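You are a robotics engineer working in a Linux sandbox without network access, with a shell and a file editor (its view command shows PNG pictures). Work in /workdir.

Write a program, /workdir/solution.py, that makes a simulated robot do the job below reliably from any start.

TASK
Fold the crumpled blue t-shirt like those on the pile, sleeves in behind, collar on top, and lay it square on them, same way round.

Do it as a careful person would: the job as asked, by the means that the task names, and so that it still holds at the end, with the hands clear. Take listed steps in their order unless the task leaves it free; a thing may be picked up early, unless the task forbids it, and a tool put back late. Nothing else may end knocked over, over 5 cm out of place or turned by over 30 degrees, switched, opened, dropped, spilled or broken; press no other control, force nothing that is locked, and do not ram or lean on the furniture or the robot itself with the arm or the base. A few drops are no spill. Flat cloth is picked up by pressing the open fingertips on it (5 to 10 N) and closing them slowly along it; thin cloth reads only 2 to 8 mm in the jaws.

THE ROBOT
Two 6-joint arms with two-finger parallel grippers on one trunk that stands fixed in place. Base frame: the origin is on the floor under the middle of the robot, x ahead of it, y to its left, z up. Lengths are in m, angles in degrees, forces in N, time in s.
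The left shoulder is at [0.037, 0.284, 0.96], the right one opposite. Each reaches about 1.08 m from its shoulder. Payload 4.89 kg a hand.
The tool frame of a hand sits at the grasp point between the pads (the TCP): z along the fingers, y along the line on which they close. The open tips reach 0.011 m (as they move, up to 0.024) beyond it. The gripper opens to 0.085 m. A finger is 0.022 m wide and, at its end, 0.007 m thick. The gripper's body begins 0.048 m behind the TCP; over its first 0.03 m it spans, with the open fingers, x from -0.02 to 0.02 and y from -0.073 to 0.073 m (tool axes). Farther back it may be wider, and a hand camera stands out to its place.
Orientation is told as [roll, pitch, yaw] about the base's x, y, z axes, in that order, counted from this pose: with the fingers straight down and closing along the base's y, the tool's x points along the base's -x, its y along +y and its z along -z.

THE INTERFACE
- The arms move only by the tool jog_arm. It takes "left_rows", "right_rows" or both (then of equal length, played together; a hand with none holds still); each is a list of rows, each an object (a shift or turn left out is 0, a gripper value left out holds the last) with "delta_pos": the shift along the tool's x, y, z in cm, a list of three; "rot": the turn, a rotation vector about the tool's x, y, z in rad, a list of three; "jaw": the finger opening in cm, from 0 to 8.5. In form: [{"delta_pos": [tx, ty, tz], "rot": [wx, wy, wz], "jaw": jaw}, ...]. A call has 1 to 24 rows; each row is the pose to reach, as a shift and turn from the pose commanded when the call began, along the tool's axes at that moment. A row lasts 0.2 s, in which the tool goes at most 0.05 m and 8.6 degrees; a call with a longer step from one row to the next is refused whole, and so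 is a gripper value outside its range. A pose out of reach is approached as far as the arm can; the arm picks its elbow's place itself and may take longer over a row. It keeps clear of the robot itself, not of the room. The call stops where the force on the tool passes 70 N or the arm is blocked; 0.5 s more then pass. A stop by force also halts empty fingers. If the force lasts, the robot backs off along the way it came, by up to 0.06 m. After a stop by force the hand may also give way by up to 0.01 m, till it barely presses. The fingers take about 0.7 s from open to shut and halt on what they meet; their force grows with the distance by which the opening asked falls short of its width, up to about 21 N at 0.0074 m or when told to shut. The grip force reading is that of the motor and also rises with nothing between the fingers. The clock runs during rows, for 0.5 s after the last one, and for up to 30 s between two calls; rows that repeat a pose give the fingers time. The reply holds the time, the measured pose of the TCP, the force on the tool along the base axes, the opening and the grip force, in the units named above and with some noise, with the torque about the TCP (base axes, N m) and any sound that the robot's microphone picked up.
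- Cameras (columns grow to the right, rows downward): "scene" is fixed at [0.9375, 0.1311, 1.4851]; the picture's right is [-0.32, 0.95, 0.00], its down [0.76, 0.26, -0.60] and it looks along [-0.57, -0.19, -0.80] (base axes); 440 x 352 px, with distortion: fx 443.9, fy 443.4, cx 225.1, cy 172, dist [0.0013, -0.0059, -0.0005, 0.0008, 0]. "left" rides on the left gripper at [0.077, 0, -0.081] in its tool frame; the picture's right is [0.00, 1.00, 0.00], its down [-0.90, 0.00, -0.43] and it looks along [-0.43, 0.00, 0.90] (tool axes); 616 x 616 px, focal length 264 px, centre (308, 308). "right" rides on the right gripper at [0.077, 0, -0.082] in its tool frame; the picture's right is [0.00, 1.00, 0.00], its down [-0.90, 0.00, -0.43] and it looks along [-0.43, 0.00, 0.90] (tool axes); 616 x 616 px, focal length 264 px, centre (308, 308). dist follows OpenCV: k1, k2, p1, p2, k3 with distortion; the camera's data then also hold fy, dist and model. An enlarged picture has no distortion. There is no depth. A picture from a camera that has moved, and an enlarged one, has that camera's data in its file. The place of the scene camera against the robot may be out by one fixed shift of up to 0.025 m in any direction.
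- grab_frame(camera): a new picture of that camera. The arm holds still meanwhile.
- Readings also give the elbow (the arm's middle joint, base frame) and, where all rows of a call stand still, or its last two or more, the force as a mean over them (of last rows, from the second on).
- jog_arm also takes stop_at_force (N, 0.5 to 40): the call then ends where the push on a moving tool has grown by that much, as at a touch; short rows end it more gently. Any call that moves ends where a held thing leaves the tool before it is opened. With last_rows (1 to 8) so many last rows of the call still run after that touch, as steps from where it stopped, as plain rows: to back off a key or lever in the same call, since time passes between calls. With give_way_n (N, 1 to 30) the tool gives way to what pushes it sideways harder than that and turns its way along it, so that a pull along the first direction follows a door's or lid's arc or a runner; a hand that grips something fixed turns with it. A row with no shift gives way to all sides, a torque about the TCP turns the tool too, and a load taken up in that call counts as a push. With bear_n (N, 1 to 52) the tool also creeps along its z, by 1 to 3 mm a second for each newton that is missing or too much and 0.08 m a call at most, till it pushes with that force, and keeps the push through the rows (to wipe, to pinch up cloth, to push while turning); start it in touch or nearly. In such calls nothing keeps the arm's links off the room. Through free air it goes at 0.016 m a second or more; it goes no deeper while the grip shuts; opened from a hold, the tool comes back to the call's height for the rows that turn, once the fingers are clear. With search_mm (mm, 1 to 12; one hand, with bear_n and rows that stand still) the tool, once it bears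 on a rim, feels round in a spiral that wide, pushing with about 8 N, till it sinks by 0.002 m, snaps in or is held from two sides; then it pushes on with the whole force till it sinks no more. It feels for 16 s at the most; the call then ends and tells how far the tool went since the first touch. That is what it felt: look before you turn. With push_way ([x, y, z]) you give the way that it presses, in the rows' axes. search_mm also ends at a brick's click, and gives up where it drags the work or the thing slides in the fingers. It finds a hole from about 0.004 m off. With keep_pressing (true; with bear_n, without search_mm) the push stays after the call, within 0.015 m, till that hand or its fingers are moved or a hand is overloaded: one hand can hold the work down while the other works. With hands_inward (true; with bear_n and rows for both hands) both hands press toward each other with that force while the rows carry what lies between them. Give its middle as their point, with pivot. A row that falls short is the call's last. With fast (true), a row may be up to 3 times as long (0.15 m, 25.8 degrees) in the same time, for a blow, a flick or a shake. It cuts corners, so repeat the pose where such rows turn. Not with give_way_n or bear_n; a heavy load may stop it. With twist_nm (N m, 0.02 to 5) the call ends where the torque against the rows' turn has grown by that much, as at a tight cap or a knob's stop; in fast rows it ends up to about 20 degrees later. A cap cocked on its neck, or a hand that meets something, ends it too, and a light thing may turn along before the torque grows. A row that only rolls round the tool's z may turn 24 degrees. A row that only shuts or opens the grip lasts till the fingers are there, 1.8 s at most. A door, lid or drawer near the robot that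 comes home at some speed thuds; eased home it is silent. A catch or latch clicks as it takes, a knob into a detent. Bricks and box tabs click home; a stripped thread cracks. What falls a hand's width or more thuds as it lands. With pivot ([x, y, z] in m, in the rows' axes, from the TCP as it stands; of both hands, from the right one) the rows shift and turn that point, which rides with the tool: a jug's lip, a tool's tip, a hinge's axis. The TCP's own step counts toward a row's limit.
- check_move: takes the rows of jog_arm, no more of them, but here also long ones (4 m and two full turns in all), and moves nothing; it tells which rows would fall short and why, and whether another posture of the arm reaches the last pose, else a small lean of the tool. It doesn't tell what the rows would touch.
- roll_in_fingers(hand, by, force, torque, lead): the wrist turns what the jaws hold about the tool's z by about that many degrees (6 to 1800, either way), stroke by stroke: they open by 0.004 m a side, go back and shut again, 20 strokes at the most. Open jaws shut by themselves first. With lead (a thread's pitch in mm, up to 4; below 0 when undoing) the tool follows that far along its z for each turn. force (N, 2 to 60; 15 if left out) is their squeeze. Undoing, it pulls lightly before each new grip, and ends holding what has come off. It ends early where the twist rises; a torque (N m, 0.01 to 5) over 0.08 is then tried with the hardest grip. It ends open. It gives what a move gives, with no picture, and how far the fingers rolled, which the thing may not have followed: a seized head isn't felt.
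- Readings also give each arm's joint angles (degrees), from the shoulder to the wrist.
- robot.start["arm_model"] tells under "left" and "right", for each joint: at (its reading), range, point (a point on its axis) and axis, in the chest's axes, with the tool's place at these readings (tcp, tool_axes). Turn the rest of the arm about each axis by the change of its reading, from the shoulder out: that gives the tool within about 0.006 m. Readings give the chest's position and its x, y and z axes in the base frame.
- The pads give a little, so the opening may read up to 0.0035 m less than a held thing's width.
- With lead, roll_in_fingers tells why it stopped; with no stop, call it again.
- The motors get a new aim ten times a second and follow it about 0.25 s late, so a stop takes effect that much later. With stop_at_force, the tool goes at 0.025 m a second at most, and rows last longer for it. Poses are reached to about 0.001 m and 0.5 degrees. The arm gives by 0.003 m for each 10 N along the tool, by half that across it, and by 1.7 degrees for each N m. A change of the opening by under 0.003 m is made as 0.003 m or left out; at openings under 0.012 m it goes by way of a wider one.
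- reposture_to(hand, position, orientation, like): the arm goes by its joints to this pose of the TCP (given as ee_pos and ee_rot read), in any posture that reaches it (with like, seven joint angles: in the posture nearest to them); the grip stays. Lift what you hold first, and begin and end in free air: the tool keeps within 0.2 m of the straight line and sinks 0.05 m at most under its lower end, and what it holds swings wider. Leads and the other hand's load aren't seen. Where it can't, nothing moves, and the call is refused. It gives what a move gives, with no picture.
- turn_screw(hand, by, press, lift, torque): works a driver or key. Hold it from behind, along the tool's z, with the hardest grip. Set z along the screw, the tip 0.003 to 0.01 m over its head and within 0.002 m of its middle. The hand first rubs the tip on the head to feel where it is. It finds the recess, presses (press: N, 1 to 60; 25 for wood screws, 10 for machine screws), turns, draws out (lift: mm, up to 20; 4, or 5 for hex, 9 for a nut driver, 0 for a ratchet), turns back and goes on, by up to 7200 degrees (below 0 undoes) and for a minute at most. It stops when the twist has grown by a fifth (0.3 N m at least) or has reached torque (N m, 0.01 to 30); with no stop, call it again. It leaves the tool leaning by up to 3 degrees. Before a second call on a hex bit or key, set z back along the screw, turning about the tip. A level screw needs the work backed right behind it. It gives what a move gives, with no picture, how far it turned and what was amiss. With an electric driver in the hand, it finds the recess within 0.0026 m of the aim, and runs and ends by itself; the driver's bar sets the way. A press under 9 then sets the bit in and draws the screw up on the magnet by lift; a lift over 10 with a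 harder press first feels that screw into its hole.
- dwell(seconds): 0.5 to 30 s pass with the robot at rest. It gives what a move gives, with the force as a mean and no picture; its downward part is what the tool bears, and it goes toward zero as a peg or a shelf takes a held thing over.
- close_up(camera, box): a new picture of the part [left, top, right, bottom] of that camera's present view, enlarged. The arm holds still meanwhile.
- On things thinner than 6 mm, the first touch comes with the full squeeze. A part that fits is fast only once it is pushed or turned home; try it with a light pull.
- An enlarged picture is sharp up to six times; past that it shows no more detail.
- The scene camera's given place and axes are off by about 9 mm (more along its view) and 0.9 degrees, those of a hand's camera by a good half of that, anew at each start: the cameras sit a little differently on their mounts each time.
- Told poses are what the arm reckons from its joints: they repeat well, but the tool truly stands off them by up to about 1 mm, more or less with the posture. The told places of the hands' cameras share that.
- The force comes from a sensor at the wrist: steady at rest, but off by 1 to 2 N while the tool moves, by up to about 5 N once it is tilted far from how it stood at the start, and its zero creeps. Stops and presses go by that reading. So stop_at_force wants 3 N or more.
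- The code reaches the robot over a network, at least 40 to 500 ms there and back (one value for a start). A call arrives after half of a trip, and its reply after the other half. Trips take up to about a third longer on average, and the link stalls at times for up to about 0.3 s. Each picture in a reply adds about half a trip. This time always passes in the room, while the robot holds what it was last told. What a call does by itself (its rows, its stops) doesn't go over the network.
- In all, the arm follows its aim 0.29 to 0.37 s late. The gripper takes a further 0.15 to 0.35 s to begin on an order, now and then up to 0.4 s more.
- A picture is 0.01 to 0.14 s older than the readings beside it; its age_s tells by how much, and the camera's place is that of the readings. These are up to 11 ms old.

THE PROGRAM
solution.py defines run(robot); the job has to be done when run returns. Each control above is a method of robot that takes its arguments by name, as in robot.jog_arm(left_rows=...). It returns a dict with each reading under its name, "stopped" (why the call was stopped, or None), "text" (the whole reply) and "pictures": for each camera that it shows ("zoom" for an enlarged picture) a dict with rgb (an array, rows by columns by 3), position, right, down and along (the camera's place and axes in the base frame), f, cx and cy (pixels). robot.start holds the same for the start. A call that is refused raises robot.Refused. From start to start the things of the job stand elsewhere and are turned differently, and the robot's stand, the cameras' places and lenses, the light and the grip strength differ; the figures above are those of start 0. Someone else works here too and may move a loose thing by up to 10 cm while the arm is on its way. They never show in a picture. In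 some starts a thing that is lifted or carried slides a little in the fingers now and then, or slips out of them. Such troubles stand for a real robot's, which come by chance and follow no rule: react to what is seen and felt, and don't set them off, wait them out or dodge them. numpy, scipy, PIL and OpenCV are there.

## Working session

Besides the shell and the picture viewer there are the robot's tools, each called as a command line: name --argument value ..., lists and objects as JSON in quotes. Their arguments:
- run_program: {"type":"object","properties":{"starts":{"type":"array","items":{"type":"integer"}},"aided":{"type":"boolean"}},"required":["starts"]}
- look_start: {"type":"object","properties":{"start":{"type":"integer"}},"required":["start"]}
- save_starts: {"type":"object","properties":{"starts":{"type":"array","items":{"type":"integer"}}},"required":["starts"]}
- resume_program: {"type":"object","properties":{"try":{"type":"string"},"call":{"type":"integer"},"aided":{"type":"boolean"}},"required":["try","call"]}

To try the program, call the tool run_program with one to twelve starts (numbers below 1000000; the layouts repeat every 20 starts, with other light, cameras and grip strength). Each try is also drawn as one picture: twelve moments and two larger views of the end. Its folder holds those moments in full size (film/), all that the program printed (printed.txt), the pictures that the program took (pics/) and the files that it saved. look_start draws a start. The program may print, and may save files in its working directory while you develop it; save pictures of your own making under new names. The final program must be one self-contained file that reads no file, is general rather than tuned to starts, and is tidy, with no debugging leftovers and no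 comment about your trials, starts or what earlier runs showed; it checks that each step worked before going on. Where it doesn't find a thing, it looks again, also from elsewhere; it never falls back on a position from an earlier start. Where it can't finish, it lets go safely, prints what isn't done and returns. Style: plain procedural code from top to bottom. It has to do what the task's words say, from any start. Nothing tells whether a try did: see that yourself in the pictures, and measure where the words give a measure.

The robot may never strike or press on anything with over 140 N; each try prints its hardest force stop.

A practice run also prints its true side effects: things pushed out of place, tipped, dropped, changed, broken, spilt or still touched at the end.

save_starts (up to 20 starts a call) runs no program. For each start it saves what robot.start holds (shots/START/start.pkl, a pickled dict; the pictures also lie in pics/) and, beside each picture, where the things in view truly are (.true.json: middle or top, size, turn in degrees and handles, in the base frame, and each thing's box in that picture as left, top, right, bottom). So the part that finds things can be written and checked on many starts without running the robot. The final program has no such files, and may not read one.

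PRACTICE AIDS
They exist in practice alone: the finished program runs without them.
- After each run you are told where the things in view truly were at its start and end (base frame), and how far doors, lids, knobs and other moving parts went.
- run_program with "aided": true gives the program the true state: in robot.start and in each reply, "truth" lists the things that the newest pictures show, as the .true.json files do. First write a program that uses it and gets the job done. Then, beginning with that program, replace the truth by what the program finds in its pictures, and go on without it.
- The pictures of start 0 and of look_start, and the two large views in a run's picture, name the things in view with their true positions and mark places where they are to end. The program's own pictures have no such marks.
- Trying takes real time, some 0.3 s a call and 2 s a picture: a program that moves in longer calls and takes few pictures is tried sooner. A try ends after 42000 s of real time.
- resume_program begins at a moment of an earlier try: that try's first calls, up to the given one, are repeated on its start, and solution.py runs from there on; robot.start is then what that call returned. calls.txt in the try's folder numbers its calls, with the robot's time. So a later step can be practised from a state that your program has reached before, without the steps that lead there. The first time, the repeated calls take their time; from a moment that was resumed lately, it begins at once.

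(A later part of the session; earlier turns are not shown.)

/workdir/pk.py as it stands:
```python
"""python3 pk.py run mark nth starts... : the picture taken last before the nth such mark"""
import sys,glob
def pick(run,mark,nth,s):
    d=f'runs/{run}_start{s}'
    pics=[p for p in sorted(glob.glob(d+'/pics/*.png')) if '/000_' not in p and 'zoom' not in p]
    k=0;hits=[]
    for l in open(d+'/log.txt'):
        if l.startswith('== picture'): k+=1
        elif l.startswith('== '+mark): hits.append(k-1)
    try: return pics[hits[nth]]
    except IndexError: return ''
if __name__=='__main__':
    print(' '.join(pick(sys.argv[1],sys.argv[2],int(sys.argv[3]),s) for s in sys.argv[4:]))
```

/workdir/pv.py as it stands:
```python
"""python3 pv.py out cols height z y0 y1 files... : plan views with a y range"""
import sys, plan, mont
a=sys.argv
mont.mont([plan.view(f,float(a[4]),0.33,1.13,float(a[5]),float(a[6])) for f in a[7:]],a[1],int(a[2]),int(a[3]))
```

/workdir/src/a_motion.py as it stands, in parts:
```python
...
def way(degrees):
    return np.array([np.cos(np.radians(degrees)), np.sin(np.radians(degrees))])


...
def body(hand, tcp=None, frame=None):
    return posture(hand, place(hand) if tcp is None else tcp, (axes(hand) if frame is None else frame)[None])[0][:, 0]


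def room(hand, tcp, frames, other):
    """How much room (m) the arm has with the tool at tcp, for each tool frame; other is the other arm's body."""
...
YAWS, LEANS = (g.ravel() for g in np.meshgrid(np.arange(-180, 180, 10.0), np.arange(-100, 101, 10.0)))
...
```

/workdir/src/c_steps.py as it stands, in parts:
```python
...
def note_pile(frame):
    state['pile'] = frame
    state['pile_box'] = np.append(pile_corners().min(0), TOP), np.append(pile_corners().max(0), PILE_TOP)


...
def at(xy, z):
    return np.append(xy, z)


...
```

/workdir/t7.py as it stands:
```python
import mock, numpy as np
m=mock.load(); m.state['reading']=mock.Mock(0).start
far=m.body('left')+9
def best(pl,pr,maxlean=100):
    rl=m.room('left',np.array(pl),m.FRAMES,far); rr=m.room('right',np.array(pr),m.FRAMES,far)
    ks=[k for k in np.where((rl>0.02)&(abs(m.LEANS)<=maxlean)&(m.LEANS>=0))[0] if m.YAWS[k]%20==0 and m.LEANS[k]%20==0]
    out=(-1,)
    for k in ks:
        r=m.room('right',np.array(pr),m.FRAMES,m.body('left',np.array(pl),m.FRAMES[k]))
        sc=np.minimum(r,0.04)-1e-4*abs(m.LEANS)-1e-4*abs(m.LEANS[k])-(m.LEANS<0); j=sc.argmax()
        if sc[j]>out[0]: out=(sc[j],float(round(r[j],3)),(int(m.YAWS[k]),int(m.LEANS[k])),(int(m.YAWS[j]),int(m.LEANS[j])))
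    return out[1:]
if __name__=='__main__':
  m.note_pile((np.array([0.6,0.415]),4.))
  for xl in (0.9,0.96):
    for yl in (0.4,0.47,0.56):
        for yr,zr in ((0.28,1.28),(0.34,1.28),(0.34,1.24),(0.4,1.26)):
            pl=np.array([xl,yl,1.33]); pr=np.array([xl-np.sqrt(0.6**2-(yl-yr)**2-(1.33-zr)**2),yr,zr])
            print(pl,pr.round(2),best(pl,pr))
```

run_program --starts '[0,1,2,3,4,5,6,7,8,9,10,11]' --aided true

```text
start 0: the program ran to its end; ended at 288 s after 106 calls; force stops 0; side effects: clean tees was pushed out of place; picture: runs/012_start0/film.png
truly, at the start (base frame, m): blue work t-shirt middle [0.759, -0.069, 0.779], its own corners (two of the hem, then the upper outer ends) [[0.64, -0.013, 0.742], [0.715, -0.046, 0.742], [0.74, -0.135, 0.741], [0.692, 0.059, 0.741]], the middle of its top edge [0.879, -0.091, 0.742], 14% lying open
truly, at the end (base frame, m): blue work t-shirt middle [0.549, 0.427, 0.795], its own corners (two of the hem, then the upper outer ends) [[0.406, 0.418, 0.764], [0.514, 0.546, 0.791], [0.58, 0.438, 0.78], [0.669, 0.553, 0.798]], the middle of its top edge [0.72, 0.382, 0.784], 29% lying open
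truly, parts that move: crane pump handle turns from 0 (shut) to 40 (open) degrees: -0 at the start, -0 to -0 on the way, -0 at the end

start 1: the program ran to its end; ended at 51 s after 24 calls; force stops 0; side effects: clean tees was pushed out of place; work tee is still touched; picture: runs/012_start1/film.png
truly, at the start (base frame, m): blue work t-shirt middle [0.759, -0.07, 0.779], its own corners (two of the hem, then the upper outer ends) [[0.64, -0.013, 0.742], [0.715, -0.046, 0.742], [0.74, -0.136, 0.741], [0.692, 0.059, 0.741]], the middle of its top edge [0.879, -0.091, 0.742], 14% lying open
truly, at the end (base frame, m): blue work t-shirt middle [0.884, 0.175, 0.815], its own corners (two of the hem, then the upper outer ends) [[0.929, 0.233, 0.741], [0.63, 0.102, 0.742], [0.749, 0.078, 0.741], [0.972, 0.268, 0.982]], the middle of its top edge [0.916, 0.262, 0.758], 20% lying open; folded work t-shirt middle [0.588, 0.425, 0.769], turned -85.0 degrees; folded work t-shirt middle [0.59, 0.426, 0.749], turned -86.0 degrees; crane pump handle middle [1.317, 0.214, 1.114], turned to -0.0 degrees (shut 0.0, open 40.0)
truly, parts that move: crane pump handle turns from 0 (shut) to 40 (open) degrees: -0 at the start, -0 to -0 on the way, -0 at the end
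ERR Failed('the fingers caught no cloth')

start 2: the program ran to its end; ended at 125 s after 49 calls; force stops 0; side effects: clean tees was pushed out of place; work tee is still touched; picture: runs/012_start2/film.png
truly, at the start (base frame, m): blue work t-shirt middle [0.759, -0.069, 0.779], its own corners (two of the hem, then the upper outer ends) [[0.64, -0.013, 0.742], [0.715, -0.046, 0.742], [0.74, -0.135, 0.741], [0.692, 0.059, 0.741]], the middle of its top edge [0.879, -0.091, 0.742], 14% lying open
truly, at the end (base frame, m): blue work t-shirt middle [0.674, -0.029, 0.75], its own corners (two of the hem, then the upper outer ends) [[0.58, 0.101, 0.761], [0.403, -0.191, 0.618], [0.611, 0.197, 0.765], [1.008, -0.113, 0.754]], the middle of its top edge [0.832, 0.072, 0.81], 48% lying open; folded work t-shirt middle [0.588, 0.404, 0.769], turned -85.0 degrees; folded work t-shirt middle [0.59, 0.405, 0.749], turned -87.0 degrees
truly, parts that move: crane pump handle turns from 0 (shut) to 40 (open) degrees: -0 at the start, -0 to -0 on the way, -0 at the end
ERR Failed('the cloth lies out of reach')

start 3: the program ran to its end; ended at 264 s after 108 calls; force stops 0; side effects: clean tees was pushed out of place; picture: runs/012_start3/film.png
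truly, at the start (base frame, m): blue work t-shirt middle [0.759, -0.07, 0.779], its own corners (two of the hem, then the upper outer ends) [[0.64, -0.013, 0.742], [0.715, -0.046, 0.742], [0.74, -0.136, 0.741], [0.692, 0.059, 0.741]], the middle of its top edge [0.879, -0.091, 0.742], 14% lying open
truly, at the end (base frame, m): blue work t-shirt middle [0.533, 0.419, 0.791], its own corners (two of the hem, then the upper outer ends) [[0.413, 0.369, 0.699], [0.494, 0.536, 0.784], [0.587, 0.446, 0.78], [0.62, 0.434, 0.793]], the middle of its top edge [0.744, 0.372, 0.793], 30% lying open
truly, parts that move: crane pump handle turns from 0 (shut) to 40 (open) degrees: -0 at the start, -0 to -0 on the way, -0 at the end

start 4: the program ran to its end; ended at 230 s after 98 calls; force stops 0; side effects: clean tees was pushed out of place; picture: runs/012_start4/film.png
truly, at the start (base frame, m): blue work t-shirt middle [0.759, -0.069, 0.779], its own corners (two of the hem, then the upper outer ends) [[0.64, -0.013, 0.742], [0.715, -0.046, 0.742], [0.74, -0.135, 0.741], [0.692, 0.059, 0.741]], the middle of its top edge [0.879, -0.091, 0.742], 14% lying open; folded work t-shirt middle [0.697, 0.54, 0.769], turned -93.0 degrees; folded work t-shirt middle [0.689, 0.538, 0.749], turned -95.0 degrees
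truly, at the end (base frame, m): blue work t-shirt middle [0.531, 0.421, 0.797], its own corners (two of the hem, then the upper outer ends) [[0.422, 0.424, 0.789], [0.516, 0.535, 0.78], [0.579, 0.418, 0.78], [0.643, 0.503, 0.795]], the middle of its top edge [0.688, 0.352, 0.797], 27% lying open
truly, parts that move: crane pump handle turns from 0 (shut) to 40 (open) degrees: -0 at the start, -0 to -0 on the way, -0 at the end

start 5: the program ran to its end; ended at 61 s after 29 calls; force stops 0; side effects: clean tees was pushed out of place; work tee is still touched; picture: runs/012_start5/film.png
truly, at the start (base frame, m): blue work t-shirt middle [0.759, -0.07, 0.779], its own corners (two of the hem, then the upper outer ends) [[0.64, -0.013, 0.742], [0.715, -0.046, 0.742], [0.74, -0.136, 0.741], [0.692, 0.059, 0.741]], the middle of its top edge [0.879, -0.091, 0.742], 14% lying open
truly, at the end (base frame, m): blue work t-shirt middle [0.79, 0.18, 0.791], its own corners (two of the hem, then the upper outer ends) [[0.666, 0.246, 0.758], [0.529, 0.061, 0.752], [0.664, 0.183, 0.741], [0.979, 0.256, 0.986]], the middle of its top edge [0.917, 0.227, 0.742], 24% lying open; folded work t-shirt middle [0.607, 0.415, 0.769], turned -85.0 degrees; folded work t-shirt middle [0.605, 0.416, 0.749], turned -86.0 degrees
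truly, parts that move: crane pump handle turns from 0 (shut) to 40 (open) degrees: -0 at the start, -0 to -0 on the way, -0 at the end
ERR Failed('the fingers caught no cloth')

start 6: the program ran to its end; ended at 161 s after 67 calls; force stops 0; side effects: clean tees was pushed out of place; picture: runs/012_start6/film.png
truly, at the start (base frame, m): blue work t-shirt middle [0.759, -0.069, 0.779], its own corners (two of the hem, then the upper outer ends) [[0.64, -0.013, 0.742], [0.715, -0.046, 0.742], [0.74, -0.135, 0.741], [0.692, 0.059, 0.741]], the middle of its top edge [0.879, -0.091, 0.742], 14% lying open
truly, at the end (base frame, m): blue work t-shirt middle [0.567, 0.321, 0.757], its own corners (two of the hem, then the upper outer ends) [[0.46, 0.49, 0.783], [0.465, 0.068, 0.742], [0.728, 0.163, 0.741], [0.634, 0.605, 0.741]], the middle of its top edge [0.811, 0.339, 0.742], 60% lying open
truly, parts that move: crane pump handle turns from 0 (shut) to 40 (open) degrees: -0 at the start, -0 to -0 on the way, -0 at the end
ERR Failed('the fingers caught no cloth')

start 7: the program ran to its end; ended at 172 s after 71 calls; force stops 0; side effects: clean tees was pushed out of place; picture: runs/012_start7/film.png
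truly, at the start (base frame, m): blue work t-shirt middle [0.759, -0.069, 0.779], its own corners (two of the hem, then the upper outer ends) [[0.64, -0.013, 0.742], [0.715, -0.046, 0.742], [0.74, -0.135, 0.741], [0.692, 0.059, 0.741]], the middle of its top edge [0.879, -0.091, 0.742], 14% lying open
truly, at the end (base frame, m): blue work t-shirt middle [0.586, 0.3, 0.74], its own corners (two of the hem, then the upper outer ends) [[0.346, 0.447, 0.567], [0.425, 0.072, 0.583], [0.682, 0.134, 0.764], [0.657, 0.587, 0.741]], the middle of its top edge [0.782, 0.333, 0.785], 58% lying open; folded work t-shirt middle [0.607, 0.416, 0.769], turned -85.0 degrees; folded work t-shirt middle [0.606, 0.416, 0.749], turned -87.0 degrees
truly, parts that move: crane pump handle turns from 0 (shut) to 40 (open) degrees: -0 at the start, -0 to -0 on the way, -0 at the end
ERR Failed('an arm could not follow its path')

start 8: the program ran to its end; ended at 105 s after 47 calls; force stops 0; side effects: clean tees was pushed out of place; work tee is still touched; picture: runs/012_start8/film.png
truly, at the start (base frame, m): blue work t-shirt middle [0.759, -0.07, 0.779], its own corners (two of the hem, then the upper outer ends) [[0.64, -0.013, 0.742], [0.715, -0.046, 0.742], [0.74, -0.136, 0.741], [0.692, 0.059, 0.741]], the middle of its top edge [0.879, -0.091, 0.742], 14% lying open
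truly, at the end (base frame, m): blue work t-shirt middle [0.658, -0.039, 0.758], its own corners (two of the hem, then the upper outer ends) [[0.519, 0.026, 0.753], [0.37, -0.095, 0.727], [0.448, 0.074, 0.753], [0.985, -0.094, 0.767]], the middle of its top edge [0.735, -0.05, 0.804], 36% lying open
ERR Failed('the fingers caught no cloth')

start 9: the program ran to its end; ended at 112 s after 43 calls; force stops 0; side effects: clean tees was pushed out of place; work tee is still touched; picture: runs/012_start9/film.png
truly, at the start (base frame, m): blue work t-shirt middle [0.759, -0.07, 0.779], its own corners (two of the hem, then the upper outer ends) [[0.64, -0.013, 0.742], [0.715, -0.046, 0.742], [0.74, -0.136, 0.741], [0.692, 0.059, 0.741]], the middle of its top edge [0.879, -0.091, 0.742], 14% lying open
truly, at the end (base frame, m): blue work t-shirt middle [0.661, -0.035, 0.747], its own corners (two of the hem, then the upper outer ends) [[0.559, 0.105, 0.747], [0.379, -0.164, 0.603], [0.527, 0.144, 0.753], [1.012, -0.131, 0.757]], the middle of its top edge [0.825, 0.061, 0.758], 48% lying open; folded work t-shirt middle [0.589, 0.412, 0.769], turned -85.0 degrees; folded work t-shirt middle [0.591, 0.413, 0.749], turned -87.0 degrees
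ERR Failed('the cloth lies out of reach')

start 10: the program ran to its end; ended at 109 s after 48 calls; force stops 0; side effects: clean tees was pushed out of place; work tee is still touched; picture: runs/012_start10/film.png
truly, at the start (base frame, m): blue work t-shirt middle [0.759, -0.069, 0.779], its own corners (two of the hem, then the upper outer ends) [[0.64, -0.013, 0.742], [0.715, -0.046, 0.742], [0.74, -0.135, 0.741], [0.692, 0.059, 0.741]], the middle of its top edge [0.879, -0.091, 0.742], 14% lying open
truly, at the end (base frame, m): blue work t-shirt middle [0.674, -0.029, 0.749], its own corners (two of the hem, then the upper outer ends) [[0.559, 0.063, 0.746], [0.372, -0.173, 0.638], [0.523, 0.145, 0.745], [1.007, -0.119, 0.752]], the middle of its top edge [0.826, 0.069, 0.752], 51% lying open; folded work t-shirt middle [0.588, 0.408, 0.769], turned -85.0 degrees; folded work t-shirt middle [0.59, 0.408, 0.749], turned -87.0 degrees
truly, parts that move: crane pump handle turns from 0 (shut) to 40 (open) degrees: -0 at the start, -0 to -0 on the way, -0 at the end
ERR Failed('the cloth lies out of reach')

start 11: the program ran to its end; ended at 110 s after 49 calls; force stops 0; side effects: clean tees was pushed out of place; work tee is still touched; picture: runs/012_start11/film.png
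truly, at the start (base frame, m): blue work t-shirt middle [0.759, -0.069, 0.779], its own corners (two of the hem, then the upper outer ends) [[0.64, -0.013, 0.742], [0.715, -0.046, 0.742], [0.74, -0.135, 0.741], [0.692, 0.059, 0.741]], the middle of its top edge [0.879, -0.091, 0.742], 14% lying open
truly, at the end (base frame, m): blue work t-shirt middle [0.761, -0.026, 0.753], its own corners (two of the hem, then the upper outer ends) [[0.673, 0.09, 0.748], [0.479, -0.167, 0.787], [0.647, 0.157, 0.774], [0.984, -0.091, 0.778]], the middle of its top edge [0.934, 0.162, 0.75], 51% lying open; folded work t-shirt middle [0.588, 0.414, 0.769], turned -85.0 degrees; folded work t-shirt middle [0.591, 0.415, 0.749], turned -87.0 degrees
truly, parts that move: crane pump handle turns from 0 (shut) to 40 (open) degrees: -0 at the start, -0 to -0 on the way, -0 at the end
ERR Failed('the cloth lies out of reach')
```

```bash
cd /workdir; for s in 0 1 2 3 4 5 6 7 8 9 10 11; do echo "-- s$s"; grep -E '^== (pinch|grip|held|span|shoulder|front|sides|tight)|!!' runs/012_start$s/log.txt | sed -e "s/== //; s/[()',]//g; s/left/L/g; s/right/R/g; s/ \+/ /g" | cut -c1-110 | tr '\n' ';' | cut -c1-1700; echo; done
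```

```text
-- s0
pinch L [0.685 0.063] -70.0 0.0 z 0.0040;grip 0 L 0.0036 3.6;grip 0 L 0.0036 3.5;grip 1.2 L 0.0036 3.0;grip 0.8 L 0.0025 20.5;held L 0.0025 21.1;pinch R [0.556 0.059] -20.0 20.0 z 0.0007;grip 0 R 0.0053 3.3;grip 0 R 0.0053 3.5;grip 1.2 R 0.0053 4.2;grip 0.8 R 0.0039 5.1;held R 0.0025 20.8;span 0.775 l3:0.036 r1:0.019;shoulder [ 0.655 -0.034] 55.2 0.0032;pinch R [0.613 0.239] -50.0 10.0 z 0.0016;grip 0 R 0.0036 5.6;grip 0 R 0.0036 6.3;grip 1.2 R 0.0036 6.1;grip 0.8 R 0.0039 2.1;held R 0.0028 20.8;pinch L [0.921 0.016] -40.0 30.0 z 0.0026;grip 0 L 0.0036 20.6;held L 0.0036 20.6;span 0.415 l3:0.192 r2:0.151;front [0.602 0.349] 4.0 {width: 0.17 height: 0.115 skew: -0.0};sides 0.18709105349688032 0.19400000000000003;pinch L [0.511 0.53 ] -90.0 0.0 z 0.0426;pinch R [0.538 0.15 ] 90.0 0.0 z 0.0022;grip 0 L 0.0025 2.3 R 0.0031 2.5;grip 0 L 0.0025 1.9 R 0.0031 2.8;grip 1.2 L 0.0025 2.6 R 0.0031 2.3;grip 0.8 L 0.0025 3.8 R 0.0025 20.5;held L 0.0017 11.3 R 0.0025 21.1;span 0.43 l3:0.268 r2:0.273;front [0.519 0.325] 4.5 {width: 0.175 height: 0.117 skew: -0.003};pinch L [0.672 0.474] 170.0 10.0 z 0.0446;pinch R [0.448 0.455] 90.0 20.0 z 0.0398;grip 0 L 0.0048 20.8 R 0.0025 21.0;held L 0.0045 20.3 R 0.0025 21.0;front [0.474 0.416] -4.0 {width: 0.179 height: 0.126 skew: 0.004};

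-- s1
pinch L [0.7 0.051] -70.0 0.0 z 0.0078;grip 0 L 0.0032 30.8;held L 0.0032 30.9;pinch R [0.642 0.077] -10.0 40.0 z 0.0031;grip 0 R 0.0 25.5;held R 0.0 24.8;

-- s2
pinch L [0.695 0.059] -70.0 0.0 z 0.0033;grip 0 L 0.0036 12.2;grip 0 L 0.0036 11.9;grip 1.2 L 0.0036 11.5;grip 0.8 L 0.0036 10.6;held L 0.0029 32.8;pinch R [0.518 0.049] -10.0 20.0 z -0.0007;grip 0 R 0.0021 41.0;held R 0.0021 41.1;span 0.778 l3:0.037 r1:0.027;shoulder [ 0.698 -0.052] 51.6 0.0033;pinch R [0.674 0.224] -40.0 20.0 z 0.0013;grip 0 R 0.0029 14.7;grip 0 R 0.0029 15.4;grip 1.2 R 0.0029 15.1;grip 0.8 R 0.0031 6.9;held R 0.0029 40.5;

-- s3
pinch L [0.693 0.057] -70.0 0.0 z 0.0033;grip 0 L 0.0035 7.9;grip 0 L 0.0035 8.5;grip 1.2 L 0.0035 8.4;grip 0.8 L 0.0027 30.3;held L 0.0027 30.2;pinch R [0.534 0.052] -10.0 20.0 z -0.0013;grip 0 R 0.0023 29.4;held R 0.0023 29.7;span 0.779 l3:0.030 r1:0.024;shoulder [ 0.652 -0.049] 46.8 0.0045;pinch R [0.652 0.228] -60.0 20.0 z 0.0009;grip 0 R 0.0031 4.9;grip 0 R 0.0031 5.4;grip 1.2 R 0.0031 5.2;grip 0.8 R 0.0035 3.0;held R 0.0027 23.3;pinch L [ 0.916 -0.046] -50.0 40.0 z 0.0024;grip 0 L 0.0035 8.4;grip 0 L 0.0035 8.2;grip 1.2 L 0.0035 8.6;grip 0.8 L 0.0035 7.8;held L 0.0031 24.8;span 0.407 l3:0.165 r2:0.174;front [0.593 0.31 ] 7.5 {width: 0.154 height: 0.123 skew: -0.002};sides 0.19 0.17900000000000002;pinch L [0.49 0.488] -80.0 0.0 z 0.0420;pinch R [0.539 0.123] 90.0 -10.0 z 0.0027;grip 0 L 0.0023 7.5 R 0.0023 5.0;grip 0 L 0.0023 7.3 R 0.0023 4.8;grip 1.2 L 0.0023 7.6 R 0.0023 5.4;grip 0.8 L 0.002 30.4 R 0.0027 5.9;held L 0.002 30.2 R 0.002 22.6;span 0.418 l3:0.257 r2:0.257;front [0.509 0.325] 3.0 {width: 0.179 height: 0.12 skew: -0.002};pinch L [0.665 0.472] 170.0 0.0 z 0.0446;pinch R [0.44 0.456] 80.0 20.0 z 0.0397;grip 0 L 0.0031 29.5 R 0.0031 10.4;grip 0 L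 0.0031 29.1 R 0.0031 10.5;grip 1.2 L 0.0031 30.2 R 0.0031 10.3;grip 0.8 L 0.0031 30.0 R 0.0035 3.8;held L 0.0031 30.0 R 0.0023 23.1;front [0.474 0.409] -4.0 {width: 0.177 height: 0.124 skew: 0.01};

-- s4
pinch L [0.699 0.063] -70.0 0.0 z 0.0025;grip 0 L 0.0035 9.5;grip 0 L 0.0035 9.6;grip 1.2 L 0.0035 9.9;grip 0.8 L 0.0035 7.4;held L 0.0032 26.5;pinch R [0.509 0.07 ] 0.0 10.0 z 0.0010;grip 0 R 0.0038 27.1;held R 0.0038 27.2;span 0.732 l3:0.026 r1:0.042;shoulder [ 0.691 -0.07 ] 46.2 0.0039;pinch R [0.689 0.202] -30.0 20.0 z 0.0018;grip 0 R 0.0019 26.6;held R 0.0019 26.9;pinch L [ 0.966 -0.058] 110.0 -60.0 z 0.0019;grip 0 L 0.0026 27.1;held L 0.0019 26.9;span 0.36 l3:0.178 r2:0.173;front [0.581 0.357] 7.0 {width: 0.181 height: 0.121 skew: 0.001};sides 0.16839444536913512 0.19100000000000003;pinch L [0.483 0.515] -80.0 0.0 z 0.0436;pinch R [0.526 0.158] 90.0 0.0 z 0.0051;grip 0 L 0.0026 3.6 R 0.0029 4.5;grip 0 L 0.0026 3.5 R 0.0029 4.6;grip 1.2 L 0.0026 3.4 R 0.0029 4.6;grip 0.8 L 0.0026 4.8 R 0.0032 3.8;held L 0.0019 13.0 R 0.0019 26.4;span 0.409 l3:0.291 r2:0.272;front [0.526 0.323] 2.5 {width: 0.186 height: 0.123 skew: -0.002};pinch L [0.667 0.468] 170.0 10.0 z 0.0458;pinch R [0.457 0.455] 90.0 20.0 z 0.0416;grip 0 L 0.0064 2.8 R 0.0032 2.6;grip 0 L 0.0064 3.2 R 0.0032 2.7;grip 1.2 L 0.0064 2.9 R 0.0032 2.9;grip 0.8 L 0.0035 26.8 R 0.0032 2.2;held L 0.0035 26.9 R 0.0026 26.7;front [0.464 0.408] -6.0 {width: 0.184 height: 0.127 skew: -0.001};

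-- s5
pinch L [0.693 0.059] -70.0 0.0 z 0.0034;grip 0 L 0.0029 26.2;held L 0.0024 27.2;pinch R [0.542 0.06 ] 70.0 -30.0 z 0.0014;grip 0 R 0.0008 24.2;held R 0.0008 24.2;

-- s6
pinch L [0.709 0.065] -80.0 0.0 z 0.0026;grip 0 L 0.0036 9.0;grip 0 L 0.0036 9.3;grip 1.2 L 0.0036 9.0;grip 0.8 L 0.0036 10.1;held L 0.0027 35.7;pinch R [0.56 0.05] -10.0 30.0 z 0.0011;grip 0 R 0.0027 5.8;grip 0 R 0.0027 6.3;grip 1.2 R 0.0027 4.9;grip 0.8 R 0.0027 4.1;held R 0.0021 27.0;span 0.778 l3:0.037 r1:0.031;shoulder [ 0.671 -0.077] 46.8 0.0026;pinch R [0.671 0.2 ] -40.0 20.0 z 0.0021;grip 0 R 0.0021 41.2;held R 0.0021 41.8;pinch L [ 0.941 -0.067] -60.0 40.0 z 0.0021;grip 0 L 0.0023 41.4;held L 0.0023 41.8;span 0.421 l3:0.188 r2:0.166;front [0.574 0.329] 5.5 {width: 0.151 height: 0.123 skew: -0.0};sides 0.19 0.19700000000000004;pinch L [0.478 0.511] -90.0 0.0 z 0.0427;pinch R [0.515 0.126] 90.0 0.0 z 0.0028;grip 0 L 0.0 33.7 R 0.0 33.4;held L 0.0 33.4 R 0.0 33.6;

-- s7
pinch L [0.687 0.057] -70.0 0.0 z 0.0036;grip 0 L 0.0036 6.1;grip 0 L 0.0036 6.4;grip 1.2 L 0.0036 6.6;grip 0.8 L 0.0031 7.0;held L 0.0028 17.8;pinch R [0.53 0.073] 70.0 -20.0 z 0.0011;grip 0 R 0.0036 3.9;grip 0 R 0.0036 3.9;grip 1.2 R 0.0036 3.4;grip 0.8 R 0.0031 6.2;held R 0.002 29.8;span 0.766 l3:0.032 r1:0.054;shoulder [ 0.685 -0.08 ] 52.2 0.0049;pinch R [0.658 0.195] -40.0 20.0 z 0.0015;grip 0 R 0.0039 7.9;grip 0 R 0.0039 7.8;grip 1.2 R 0.0039 7.8;grip 0.8 R 0.0036 29.8;held R 0.0031 29.7;pinch L [ 0.956 -0.041] -60.0 50.0 z 0.0023;grip 0 L 0.0025 6.1;grip 0 L 0.0025 6.4;grip 1.2 L 0.0025 6.3;grip 0.8 L 0.002 30.2;held L 0.002 29.8;span 0.449 l3:0.140 r2:0.175; !! R hand out of reach approached as far as the arm can row 3 row 3: the arm would meet the robots body; shor;

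-- s8
pinch L [0.702 0.071] -70.0 0.0 z 0.0019;grip 0 L 0.0028 7.7;grip 0 L 0.0028 7.3;grip 1.2 L 0.0028 6.2;grip 0.8 L 0.0028 4.9;held L 0.0025 26.5;pinch R [0.514 0.091] 10.0 10.0 z 0.0029;grip 0 R 0.002 38.2;held R 0.002 37.8;span 0.753 l3:0.027 r1:0.136;shoulder [ 0.714 -0.09 ] 37.8 0.0061;pinch R [0.758 0.185] -20.0 40.0 z 0.0022;grip 0 R 0.0017 38.0;held R 0.0017 37.7;tight -0.002 1;pinch L [ 0.927 -0.165] -50.0 40.0 z -0.0007;grip 0 L 0.0 30.3;held L 0.0 30.2;

-- s9
pinch L [0.698 0.071] -70.0 0.0 z 0.0022;grip 0 L 0.0035 10.6;grip 0 L 0.0035 10.3;grip 1.2 L 0.0035 10.5;grip 0.8 L 0.0038 6.8;held L 0.0032 23.5;pinch R [0.556 0.022] -20.0 30.0 z 0.0010;grip 0 R 0.0016 28.4;held R 0.0016 28.8;span 0.779 l3:0.029 r1:0.025;shoulder [ 0.676 -0.05 ] 48.0 0.0031;pinch R [0.669 0.226] -40.0 20.0 z 0.0020;grip 0 R 0.0019 28.7;held R 0.0019 28.4;

-- s10
pinch L [0.693 0.059] -70.0 0.0 z 0.0025;grip 0 L 0.0036 6.9;grip 0 L 0.0036 6.7;grip 1.2 L 0.0036 6.7;grip 0.8 L 0.0036 5.9;held L 0.0032 18.7;pinch R [0.533 0.079] 10.0 20.0 z 0.0039;grip 0 R 0.005 2.0;grip 0 R 0.005 2.3;grip 1.2 R 0.005 2.8;grip 0.8 R 0.004 3.7;held R 0.0029 15.2;span 0.752 l3:0.036 r1:0.043;shoulder [ 0.689 -0.042] 49.8 0.005;pinch R [0.68 0.242] -40.0 20.0 z 0.0063;grip 0 R 0.0022 20.5;held R 0.0022 21.3;

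-- s11
pinch L [0.69 0.055] -60.0 0.0 z 0.0064;grip 0 L 0.0032 6.0;grip 0 L 0.0032 5.9;grip 1.2 L 0.0032 6.8;grip 0.8 L 0.0035 4.0;held L 0.0025 25.7;pinch R [0.632 0.096] -10.0 30.0 z 0.0004;grip 0 R 0.002 22.9;held R 0.0015 22.8;span 0.693 l3:0.041 r1:0.060;shoulder [ 0.726 -0.032] 56.4 0.0097;pinch R [0.676 0.236] -40.0 20.0 z 0.0022;grip 0 R 0.0027 7.7;grip 0 R 0.0027 7.1;grip 1.2 R 0.0027 7.4;grip 0.8 R 0.0032 3.8;held R 0.0027 15.3;
```

```bash
cd /workdir && python3 pv.py v/a.jpg 3 480 0.785 0.0 0.72 $(python3 pk.py 012 front 0 0 3 4) $(python3 pk.py 012 front 1 0 3 4) $(python3 pk.py 012 front 2 0 3 4) && ls runs/012_start0/pics | head -50
```

```text
000_left.json
000_left.png
000_right.json
000_right.png
000_scene.json
000_scene.png
005_left.json
005_left.png
013_left.json
013_left.png
019_left.json
019_left.png
021_left.json
021_left.png
036_right.json
036_right.png
061_left.json
061_left.png
085_scene.json
085_scene.png
092_left.json
092_left.png
111_scene.json
111_scene.png
118_left.json
118_left.png
126_scene.json
126_scene.png
128_scene.json
128_scene.png
135_left.json
135_left.png
136_zoom.json
136_zoom.png
```

View /workdir/v/a.jpg

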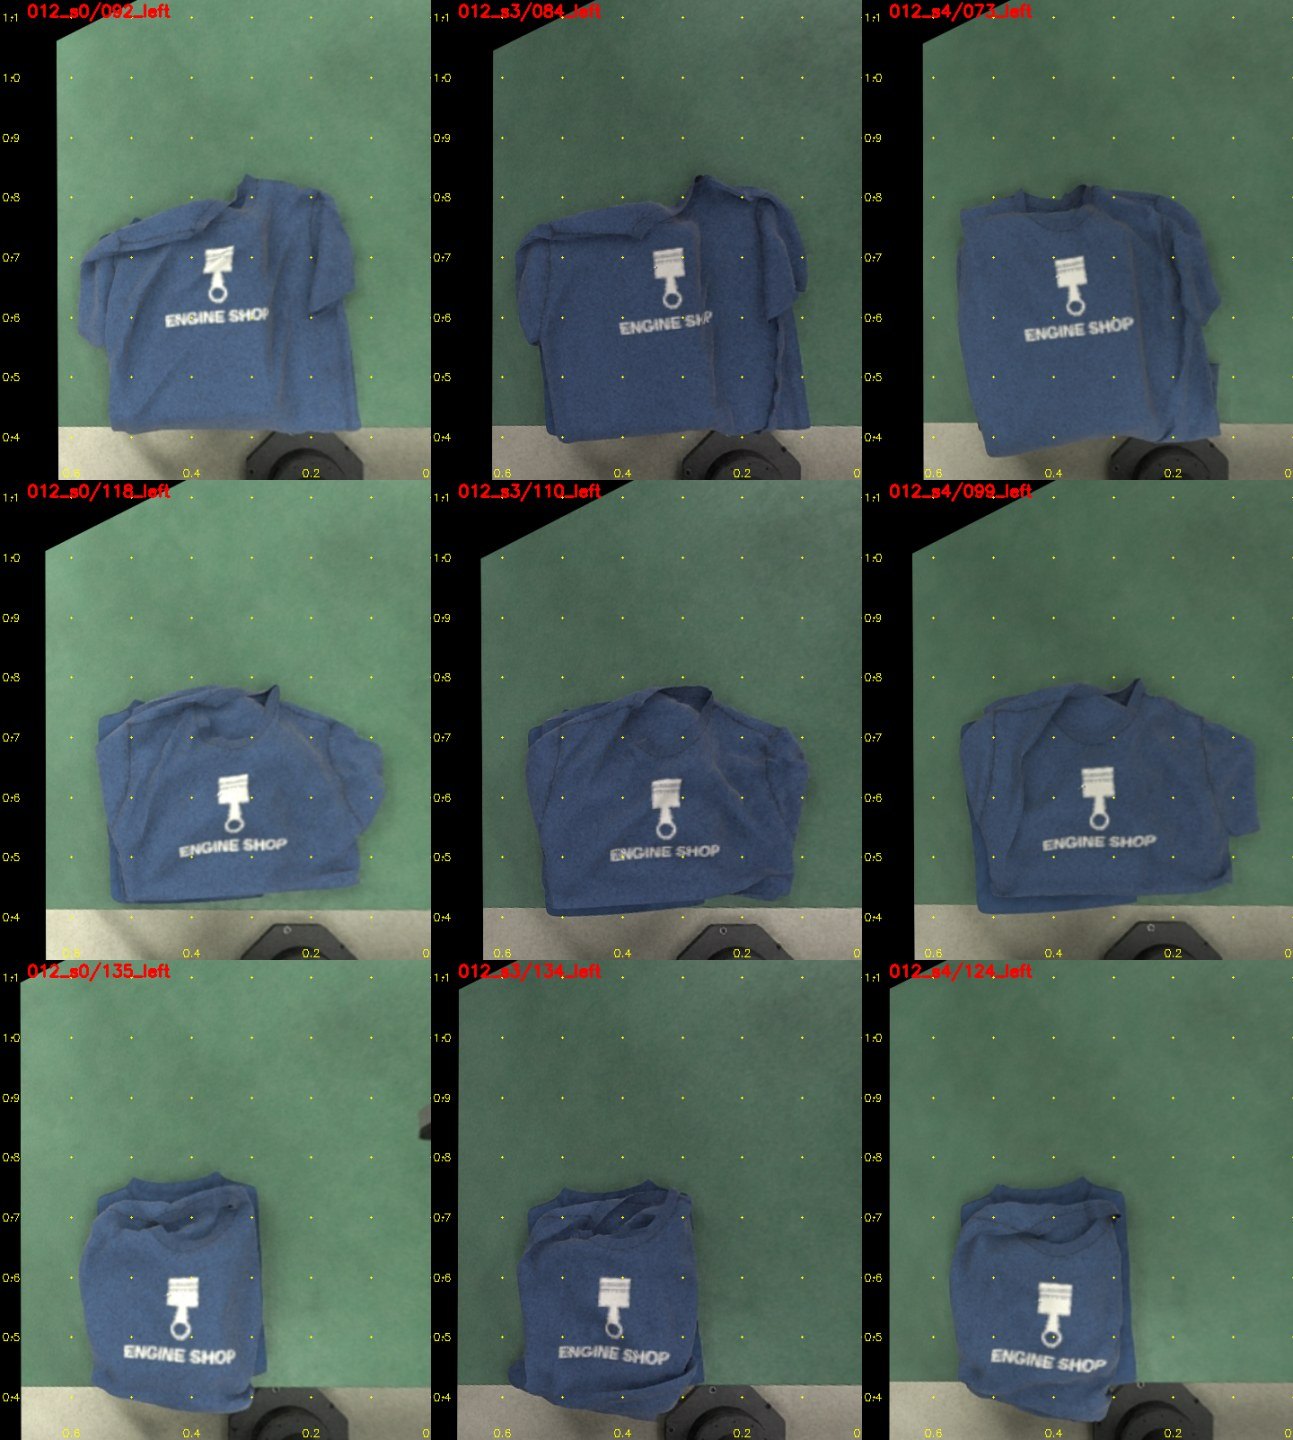

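```bash
cd /workdir && grep -n -B7 -A4 'held.*left.*0.0,.*right' runs/012_start6/log.txt | grep -v '^.*  T ' | cut -c1-260; echo; grep -B6 -A3 "grip 0 ('right', 0.0, " runs/012_start1/log.txt | grep -v '  T ' | cut -c1-260; echo; grep -B3 -A1 '!!' runs/012_start7/log.txt | grep -v '  T '| cut -c1-420; python3 pv.py v/a.jpg 5 400 0.746 -0.22 0.45 $(python3 pk.py 012 shoulder 0 0 2 3 4 6 7 8 9 10 11)
```

```text
152-== pinch right [0.515 0.126] ((90.0), (0.0)) z 0.0028
153-#66 t=159.1 w=2726 l:[0.4787, 0.5112, 0.8069] a(-90,-0) F[-0.5, -0.7, 1.4] w0.0 g33.7 r:[0.5148, 0.1257, 0.7664] a(90,0) F[-0.1, 0.3, 2.2] w0.0 g33.4 
155-== grip 0 ('left', 0.0, 33.7) ('right', 0.0, 33.4)
156-#67 t=160.5 w=2743 l:[0.4786, 0.5111, 0.847] a(-90,-0) F[-1.0, -0.1, 0.4] w0.0 g33.4 r:[0.5147, 0.1261, 0.8055] a(90,0) F[0.1, 0.3, -0.5] w0.0 g33.6 
158:== held ('left', 0.0, 33.4) ('right', 0.0, 33.6)
159-Traceback (most recent call last):
160-  File "solution.py", line 774, in run
161-    _run(robot)
162-    ~~~~^^^^^^^

#22 t=47.8 w=859 l:[0.9693, 0.271, 1.0199] a(-70,40) F[0.4, -0.9, 0.1] w2.7 g30.8 r:[0.6281, 0.0797, 0.7682] a(-10,40) F[-0.2, -2.6, 2.2] w34.9 g0.0 
== pinch right [0.642 0.077] ((-10.0), (40.0)) z 0.0031
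#23 t=49.6 w=934 l:[0.9692, 0.2709, 1.0199] a(-70,40) F[0.6, -0.7, 0.1] w2.7 g30.9 r:[0.6276, 0.0799, 0.769] a(-10,40) F[0.2, -1.9, 2.9] w0.0 g25.5 
== grip 0 ('right', 0.0, 25.5)
#24 t=50.8 w=983 l:[0.9693, 0.271, 1.0198] a(-70,40) F[0.7, -0.8, 0.1] w2.7 g30.4 r:[0.6276, 0.0798, 0.8078] a(-10,40) F[0.2, -2.1, -0.1] w0.0 g24.8 
== held ('right', 0.0, 24.8)

#71 t=171.8 w=2817 l:[0.7579, 0.5772, 0.9301] a(40,-0) F[0.1, -0.2, -0.4] w24.9 g0.0 r:[0.778, 0.1523, 0.8812] a(-40,70) F[1.9, 1.1, 2.7] w25.2 g0.0 
  !! right hand out of reach, approached as far as the arm can row 3 (row 3: the arm would meet the robot's body; short by 0.024 m and 0.0 degrees)
Traceback (most recent call last):
```

View /workdir/v/a.jpg

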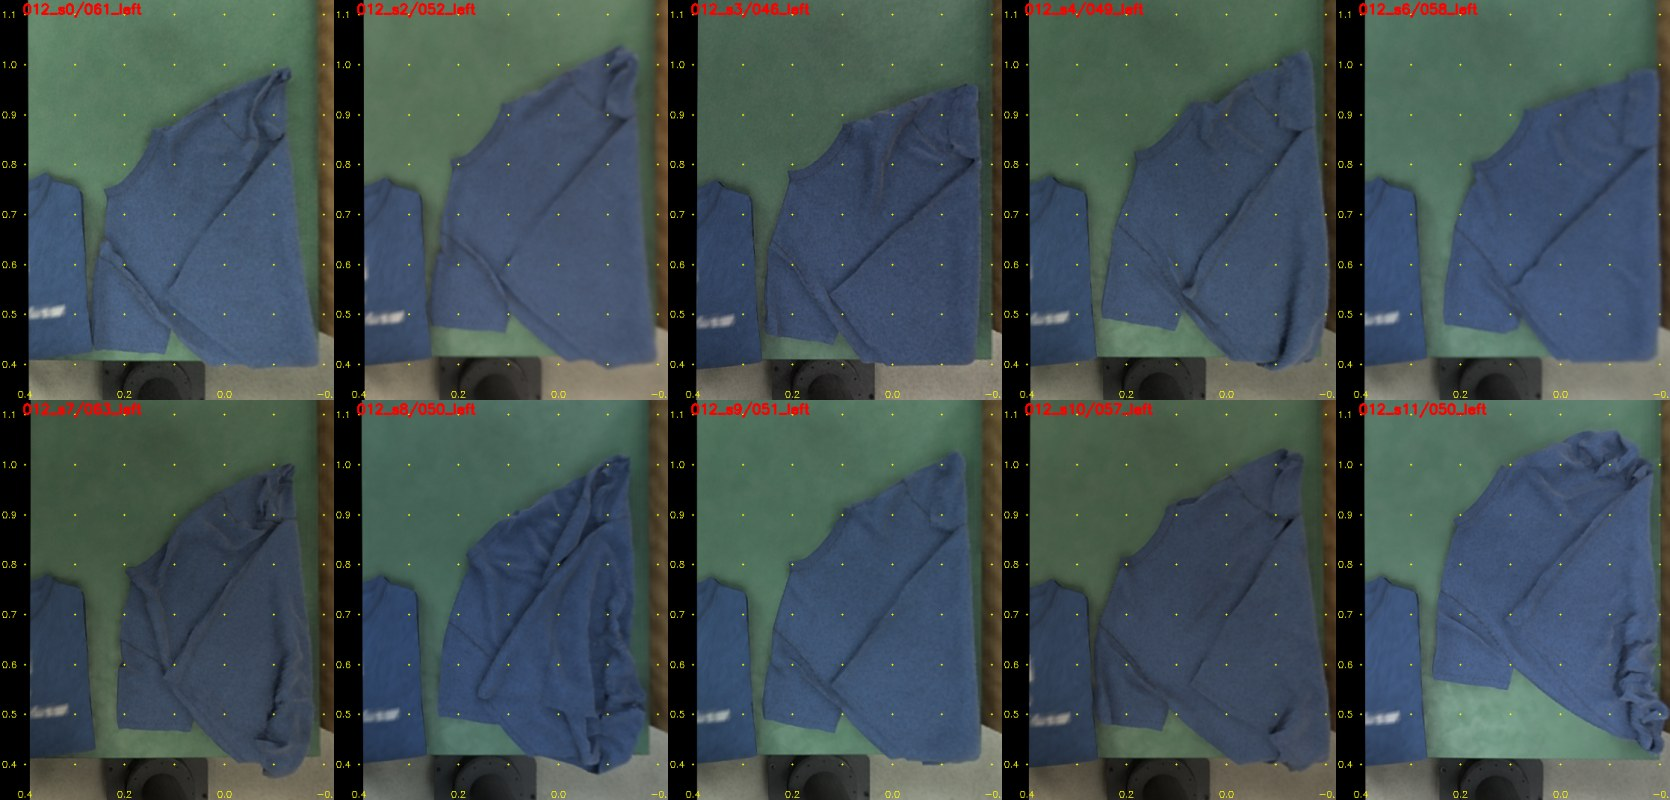

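```bash
cd /workdir && cat > t11.py <<'E'
from t7 import *
m.note_pile((np.array([0.6,0.415]),4.))
for Q in ((0.92,-0.05),(0.96,-0.05),(0.97,0.0),(0.99,0.03),(0.96,0.03),(0.93,0.03),(0.96,-0.1)):
    pq=m.at(Q,0.765)
    r=m.room('left',pq,m.FRAMES,m.body('right')+9); ok=r>0.02
    print('Q',Q,'alone: min lean',abs(m.LEANS[ok]).min() if ok.any() else None, 'best room %.3f'%r.max())
    for ang in (166,180,190):
      for z in (0.8,0.84):
        P=m.at(np.array(Q)+0.35*m.way(ang),z)
        print('   ',ang,z,P.round(2),best(pq,P))
for p in ((0.70,0.29),(0.66,0.29),(0.62,0.29),(0.7,0.25),(0.6,0.4),(0.5,0.46),(0.45,0.40),(0.45,0.36)):
    r=m.room('right',m.at(p,0.805),m.FRAMES,far); ok=r>0.02; l=abs(m.LEANS[ok]).min() if ok.any() else None
    print(p,l,m.YAWS[ok&(m.LEANS==l)] if l is not None else '')
E
python3 -W ignore t11.py; cat t8.py; cat t9.py
```

```text
Q (0.92, -0.05) alone: min lean 20.0 best room 0.065
    166 0.8 [0.58 0.03 0.8 ] (0.028, (-80, 40), (0, 60))
    166 0.84 [0.58 0.03 0.84] (0.048, (-80, 40), (0, 70))
    180 0.8 [ 0.57 -0.05  0.8 ] (0.028, (-80, 40), (-30, 60))
    180 0.84 [ 0.57 -0.05  0.84] (0.035, (-80, 40), (-20, 70))
    190 0.8 [ 0.58 -0.11  0.8 ] (0.028, (-60, 40), (-60, 60))
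    190 0.84 [ 0.58 -0.11  0.84] (0.025, (-60, 20), (0, 60))
Q (0.96, -0.05) alone: min lean 30.0 best room 0.059
    166 0.8 [0.62 0.03 0.8 ] (0.021, (-40, 40), (0, 60))
    166 0.84 [0.62 0.03 0.84] (0.021, (-60, 40), (0, 70))
    180 0.8 [ 0.61 -0.05  0.8 ] (0.009, (-40, 40), (-30, 60))
    180 0.84 [ 0.61 -0.05  0.84] (0.025, (-60, 40), (-20, 70))
    190 0.8 [ 0.62 -0.11  0.8 ] (0.015, (-60, 40), (10, 60))
    190 0.84 [ 0.62 -0.11  0.84] (0.015, (-60, 40), (10, 60))
Q (0.97, 0.0) alone: min lean 30.0 best room 0.059
    166 0.8 [0.63 0.08 0.8 ] (0.028, (-60, 40), (10, 60))
    166 0.84 [0.63 0.08 0.84] (0.04, (-60, 40), (10, 70))
    180 0.8 [0.62 0.   0.8 ] (0.028, (-60, 40), (-10, 60))
    180 0.84 [0.62 0.   0.84] (0.043, (-60, 40), (-10, 70))
    190 0.8 [ 0.63 -0.06  0.8 ] (0.028, (-40, 40), (-40, 60))
    190 0.84 [ 0.63 -0.06  0.84] (0.036, (-40, 40), (-30, 70))
Q (0.99, 0.03) alone: min lean 30.0 best room 0.059
    166 0.8 [0.65 0.11 0.8 ] (0.022, (-40, 40), (10, 60))
    166 0.84 [0.65 0.11 0.84] (0.024, (-60, 40), (20, 70))
    180 0.8 [0.64 0.03 0.8 ] (0.028, (-40, 40), (-10, 60))
    180 0.84 [0.64 0.03 0.84] (0.032, (-60, 40), (0, 70))
    190 0.8 [ 0.65 -0.03  0.8 ] (0.027, (-40, 40), (-30, 60))
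    190 0.84 [ 0.65 -0.03  0.84] (0.033, (-60, 40), (-20, 70))
Q (0.96, 0.03) alone: min lean 20.0 best room 0.065
    166 0.8 [0.62 0.11 0.8 ] (0.029, (-60, 40), (20, 50))
    166 0.84 [0.62 0.11 0.84] (0.048, (-60, 40), (10, 70))
    180 0.8 [0.61 0.03 0.8 ] (0.034, (-60, 40), (-10, 50))
    180 0.84 [0.61 0.03 0.84] (0.042, (-80, 40), (-10, 70))
    190 0.8 [ 0.62 -0.03  0.8 ] (0.031, (-60, 40), (-30, 50))
    190 0.84 [ 0.62 -0.03  0.84] (0.044, (-80, 40), (-20, 70))
Q (0.93, 0.03) alone: min lean 10.0 best room 0.069
    166 0.8 [0.59 0.11 0.8 ] (0.043, (-80, 40), (20, 50))
    166 0.84 [0.59 0.11 0.84] (0.048, (-80, 20), (20, 70))
    180 0.8 [0.58 0.03 0.8 ] (0.047, (-80, 40), (-10, 50))
    180 0.84 [0.58 0.03 0.84] (0.044, (-80, 20), (0, 70))
    190 0.8 [ 0.59 -0.03  0.8 ] (0.041, (-60, 40), (-40, 50))
    190 0.84 [ 0.59 -0.03  0.84] (0.046, (-80, 20), (-20, 70))
Q (0.96, -0.1) alone: min lean 40.0 best room 0.044
    166 0.8 [ 0.62 -0.02  0.8 ] (0.008, (-40, 40), (-10, 70))
    166 0.84 [ 0.62 -0.02  0.84] (0.009, (-40, 40), (-10, 80))
    180 0.8 [ 0.61 -0.1   0.8 ] (0.011, (-40, 40), (10, 60))
    180 0.84 [ 0.61 -0.1   0.84] (0.011, (-40, 40), (10, 60))
    190 0.8 [ 0.62 -0.16  0.8 ] (-0.004, (-40, 40), (-60, 70))
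    190 0.84 [ 0.62 -0.16  0.84] (-0.002, (-40, 40), (-60, 70))
(0.7, 0.29) 20.0 [ 0. 10. 20.]
(0.66, 0.29) 10.0 [-10.   0.  10.  20.  30.  40.]
(0.62, 0.29) 0.0 [-180. -170. -160. -120. -110. -100.  -90.  -80.  -70.  -60.  -50.  -40.
  -30.  -20.  -10.    0.   10.   20.   30.   40.   50.   60.   70.   80.
   90.  100.  110.  120.  130.  140.  150.  160.  170.]
(0.7, 0.25) 20.0 [-30. -20. -10.   0.  10.  20.]
(0.6, 0.4) 20.0 [30. 40. 50. 60. 70. 80.]
(0.5, 0.46) 20.0 [40. 50. 60. 70. 80. 90.]
(0.45, 0.4) 0.0 [-180. -170. -160. -150. -100.  -90.  -80.  -70.  -60.  -50.  -40.  -30.
  -20.  -10.    0.   10.   20.   30.   40.   50.   60.   70.   80.   90.
  100.  110.  120.  130.  140.  150.  160.  170.]
(0.45, 0.36) 0.0 [-180. -170. -160. -150. -100.  -90.  -80.  -70.  -60.  -50.  -40.  -30.
  -20.  -10.    0.   10.   20.   30.   40.   50.   60.   70.   80.   90.
  100.  110.  120.  130.  140.  150.  160.  170.]
import sys,re,numpy as np
def rows(run):
    L=open(f'runs/{run}/log.txt').read().split('\n'); out=[]
    for i,l in enumerate(L):
        m=re.match(r'#(\d+) t=([\d.]+).* l:(\[.*?\]) a(\(.*?\)).*w([\d.]+) g([\d.]+) r:(\[.*?\]) a(\(.*?\)).*w([\d.]+) g([\d.]+)',l)
        if m:
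            t=re.match(r'\s+T (\[\[.*\]\]) n(\[.*?\])',L[i+1])
            out.append(dict(n=int(m[1]),t=float(m[2]),L=np.array(eval(m[3])),R=np.array(eval(m[7])),wl=float(m[5]),wr=float(m[9]),gl=float(m[6]),gr=float(m[10]),al=m[4],ar=m[8],C=np.array(eval(t[1])+[eval(t[2])]) if t else None,i=i))
        elif l.startswith('==') and out: out[-1].setdefault('marks',[]).append(l[3:])
        elif 'left the tool' in l and out: out[-1]['slip']=l
    return out
f=lambda v:' '.join('%4d'%round(1000*x) for x in v)
if __name__=='__main__':
  for s in (2,3,4,5,6,7,8,9,10,11):
    R=rows(f'011_start{s}'); k=[i for i,r in enumerate(R) if any(m.startswith('span') for m in r.get('marks',[]))][1]
    print('s%d'%s,' | '.join(f(r['C'][0]-r['R']) for r in R[k:k+5] if r['wl']<10), ' hem pinch',f(R[k+1]['C'][1]-R[k+1]['R']))
  import glob
  for d in sorted(glob.glob('runs/0*')):
    try: R=rows(d[5:])
    except Exception: continue
    for i,r in enumerate(R):
        if 'slip' in r: print(d[5:],r['t'],r['slip'][25:50],'w before',R[i-1]['wl'],R[i-1]['wr'],'g',R[i-1]['gl'],R[i-1]['gr'],'at',f(r['L']),'/',f(r['R']))
from t8 import *
for s in range(12):
    R=rows(f'011_start{s}')
    for h in 'lr':
        seq=[];out=[]
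        for r in R+[{'wl':99,'wr':99}]:
            if r['w'+h]<12: seq.append('%.1f/%.0f%s'%(r['w'+h],r['g'+h],'!' if 'slip' in r else ''))
            elif seq: out.append(' '.join(seq[:4]+seq[4:][-1:])); seq=[]
        print(s,h,' | '.join(out))
```

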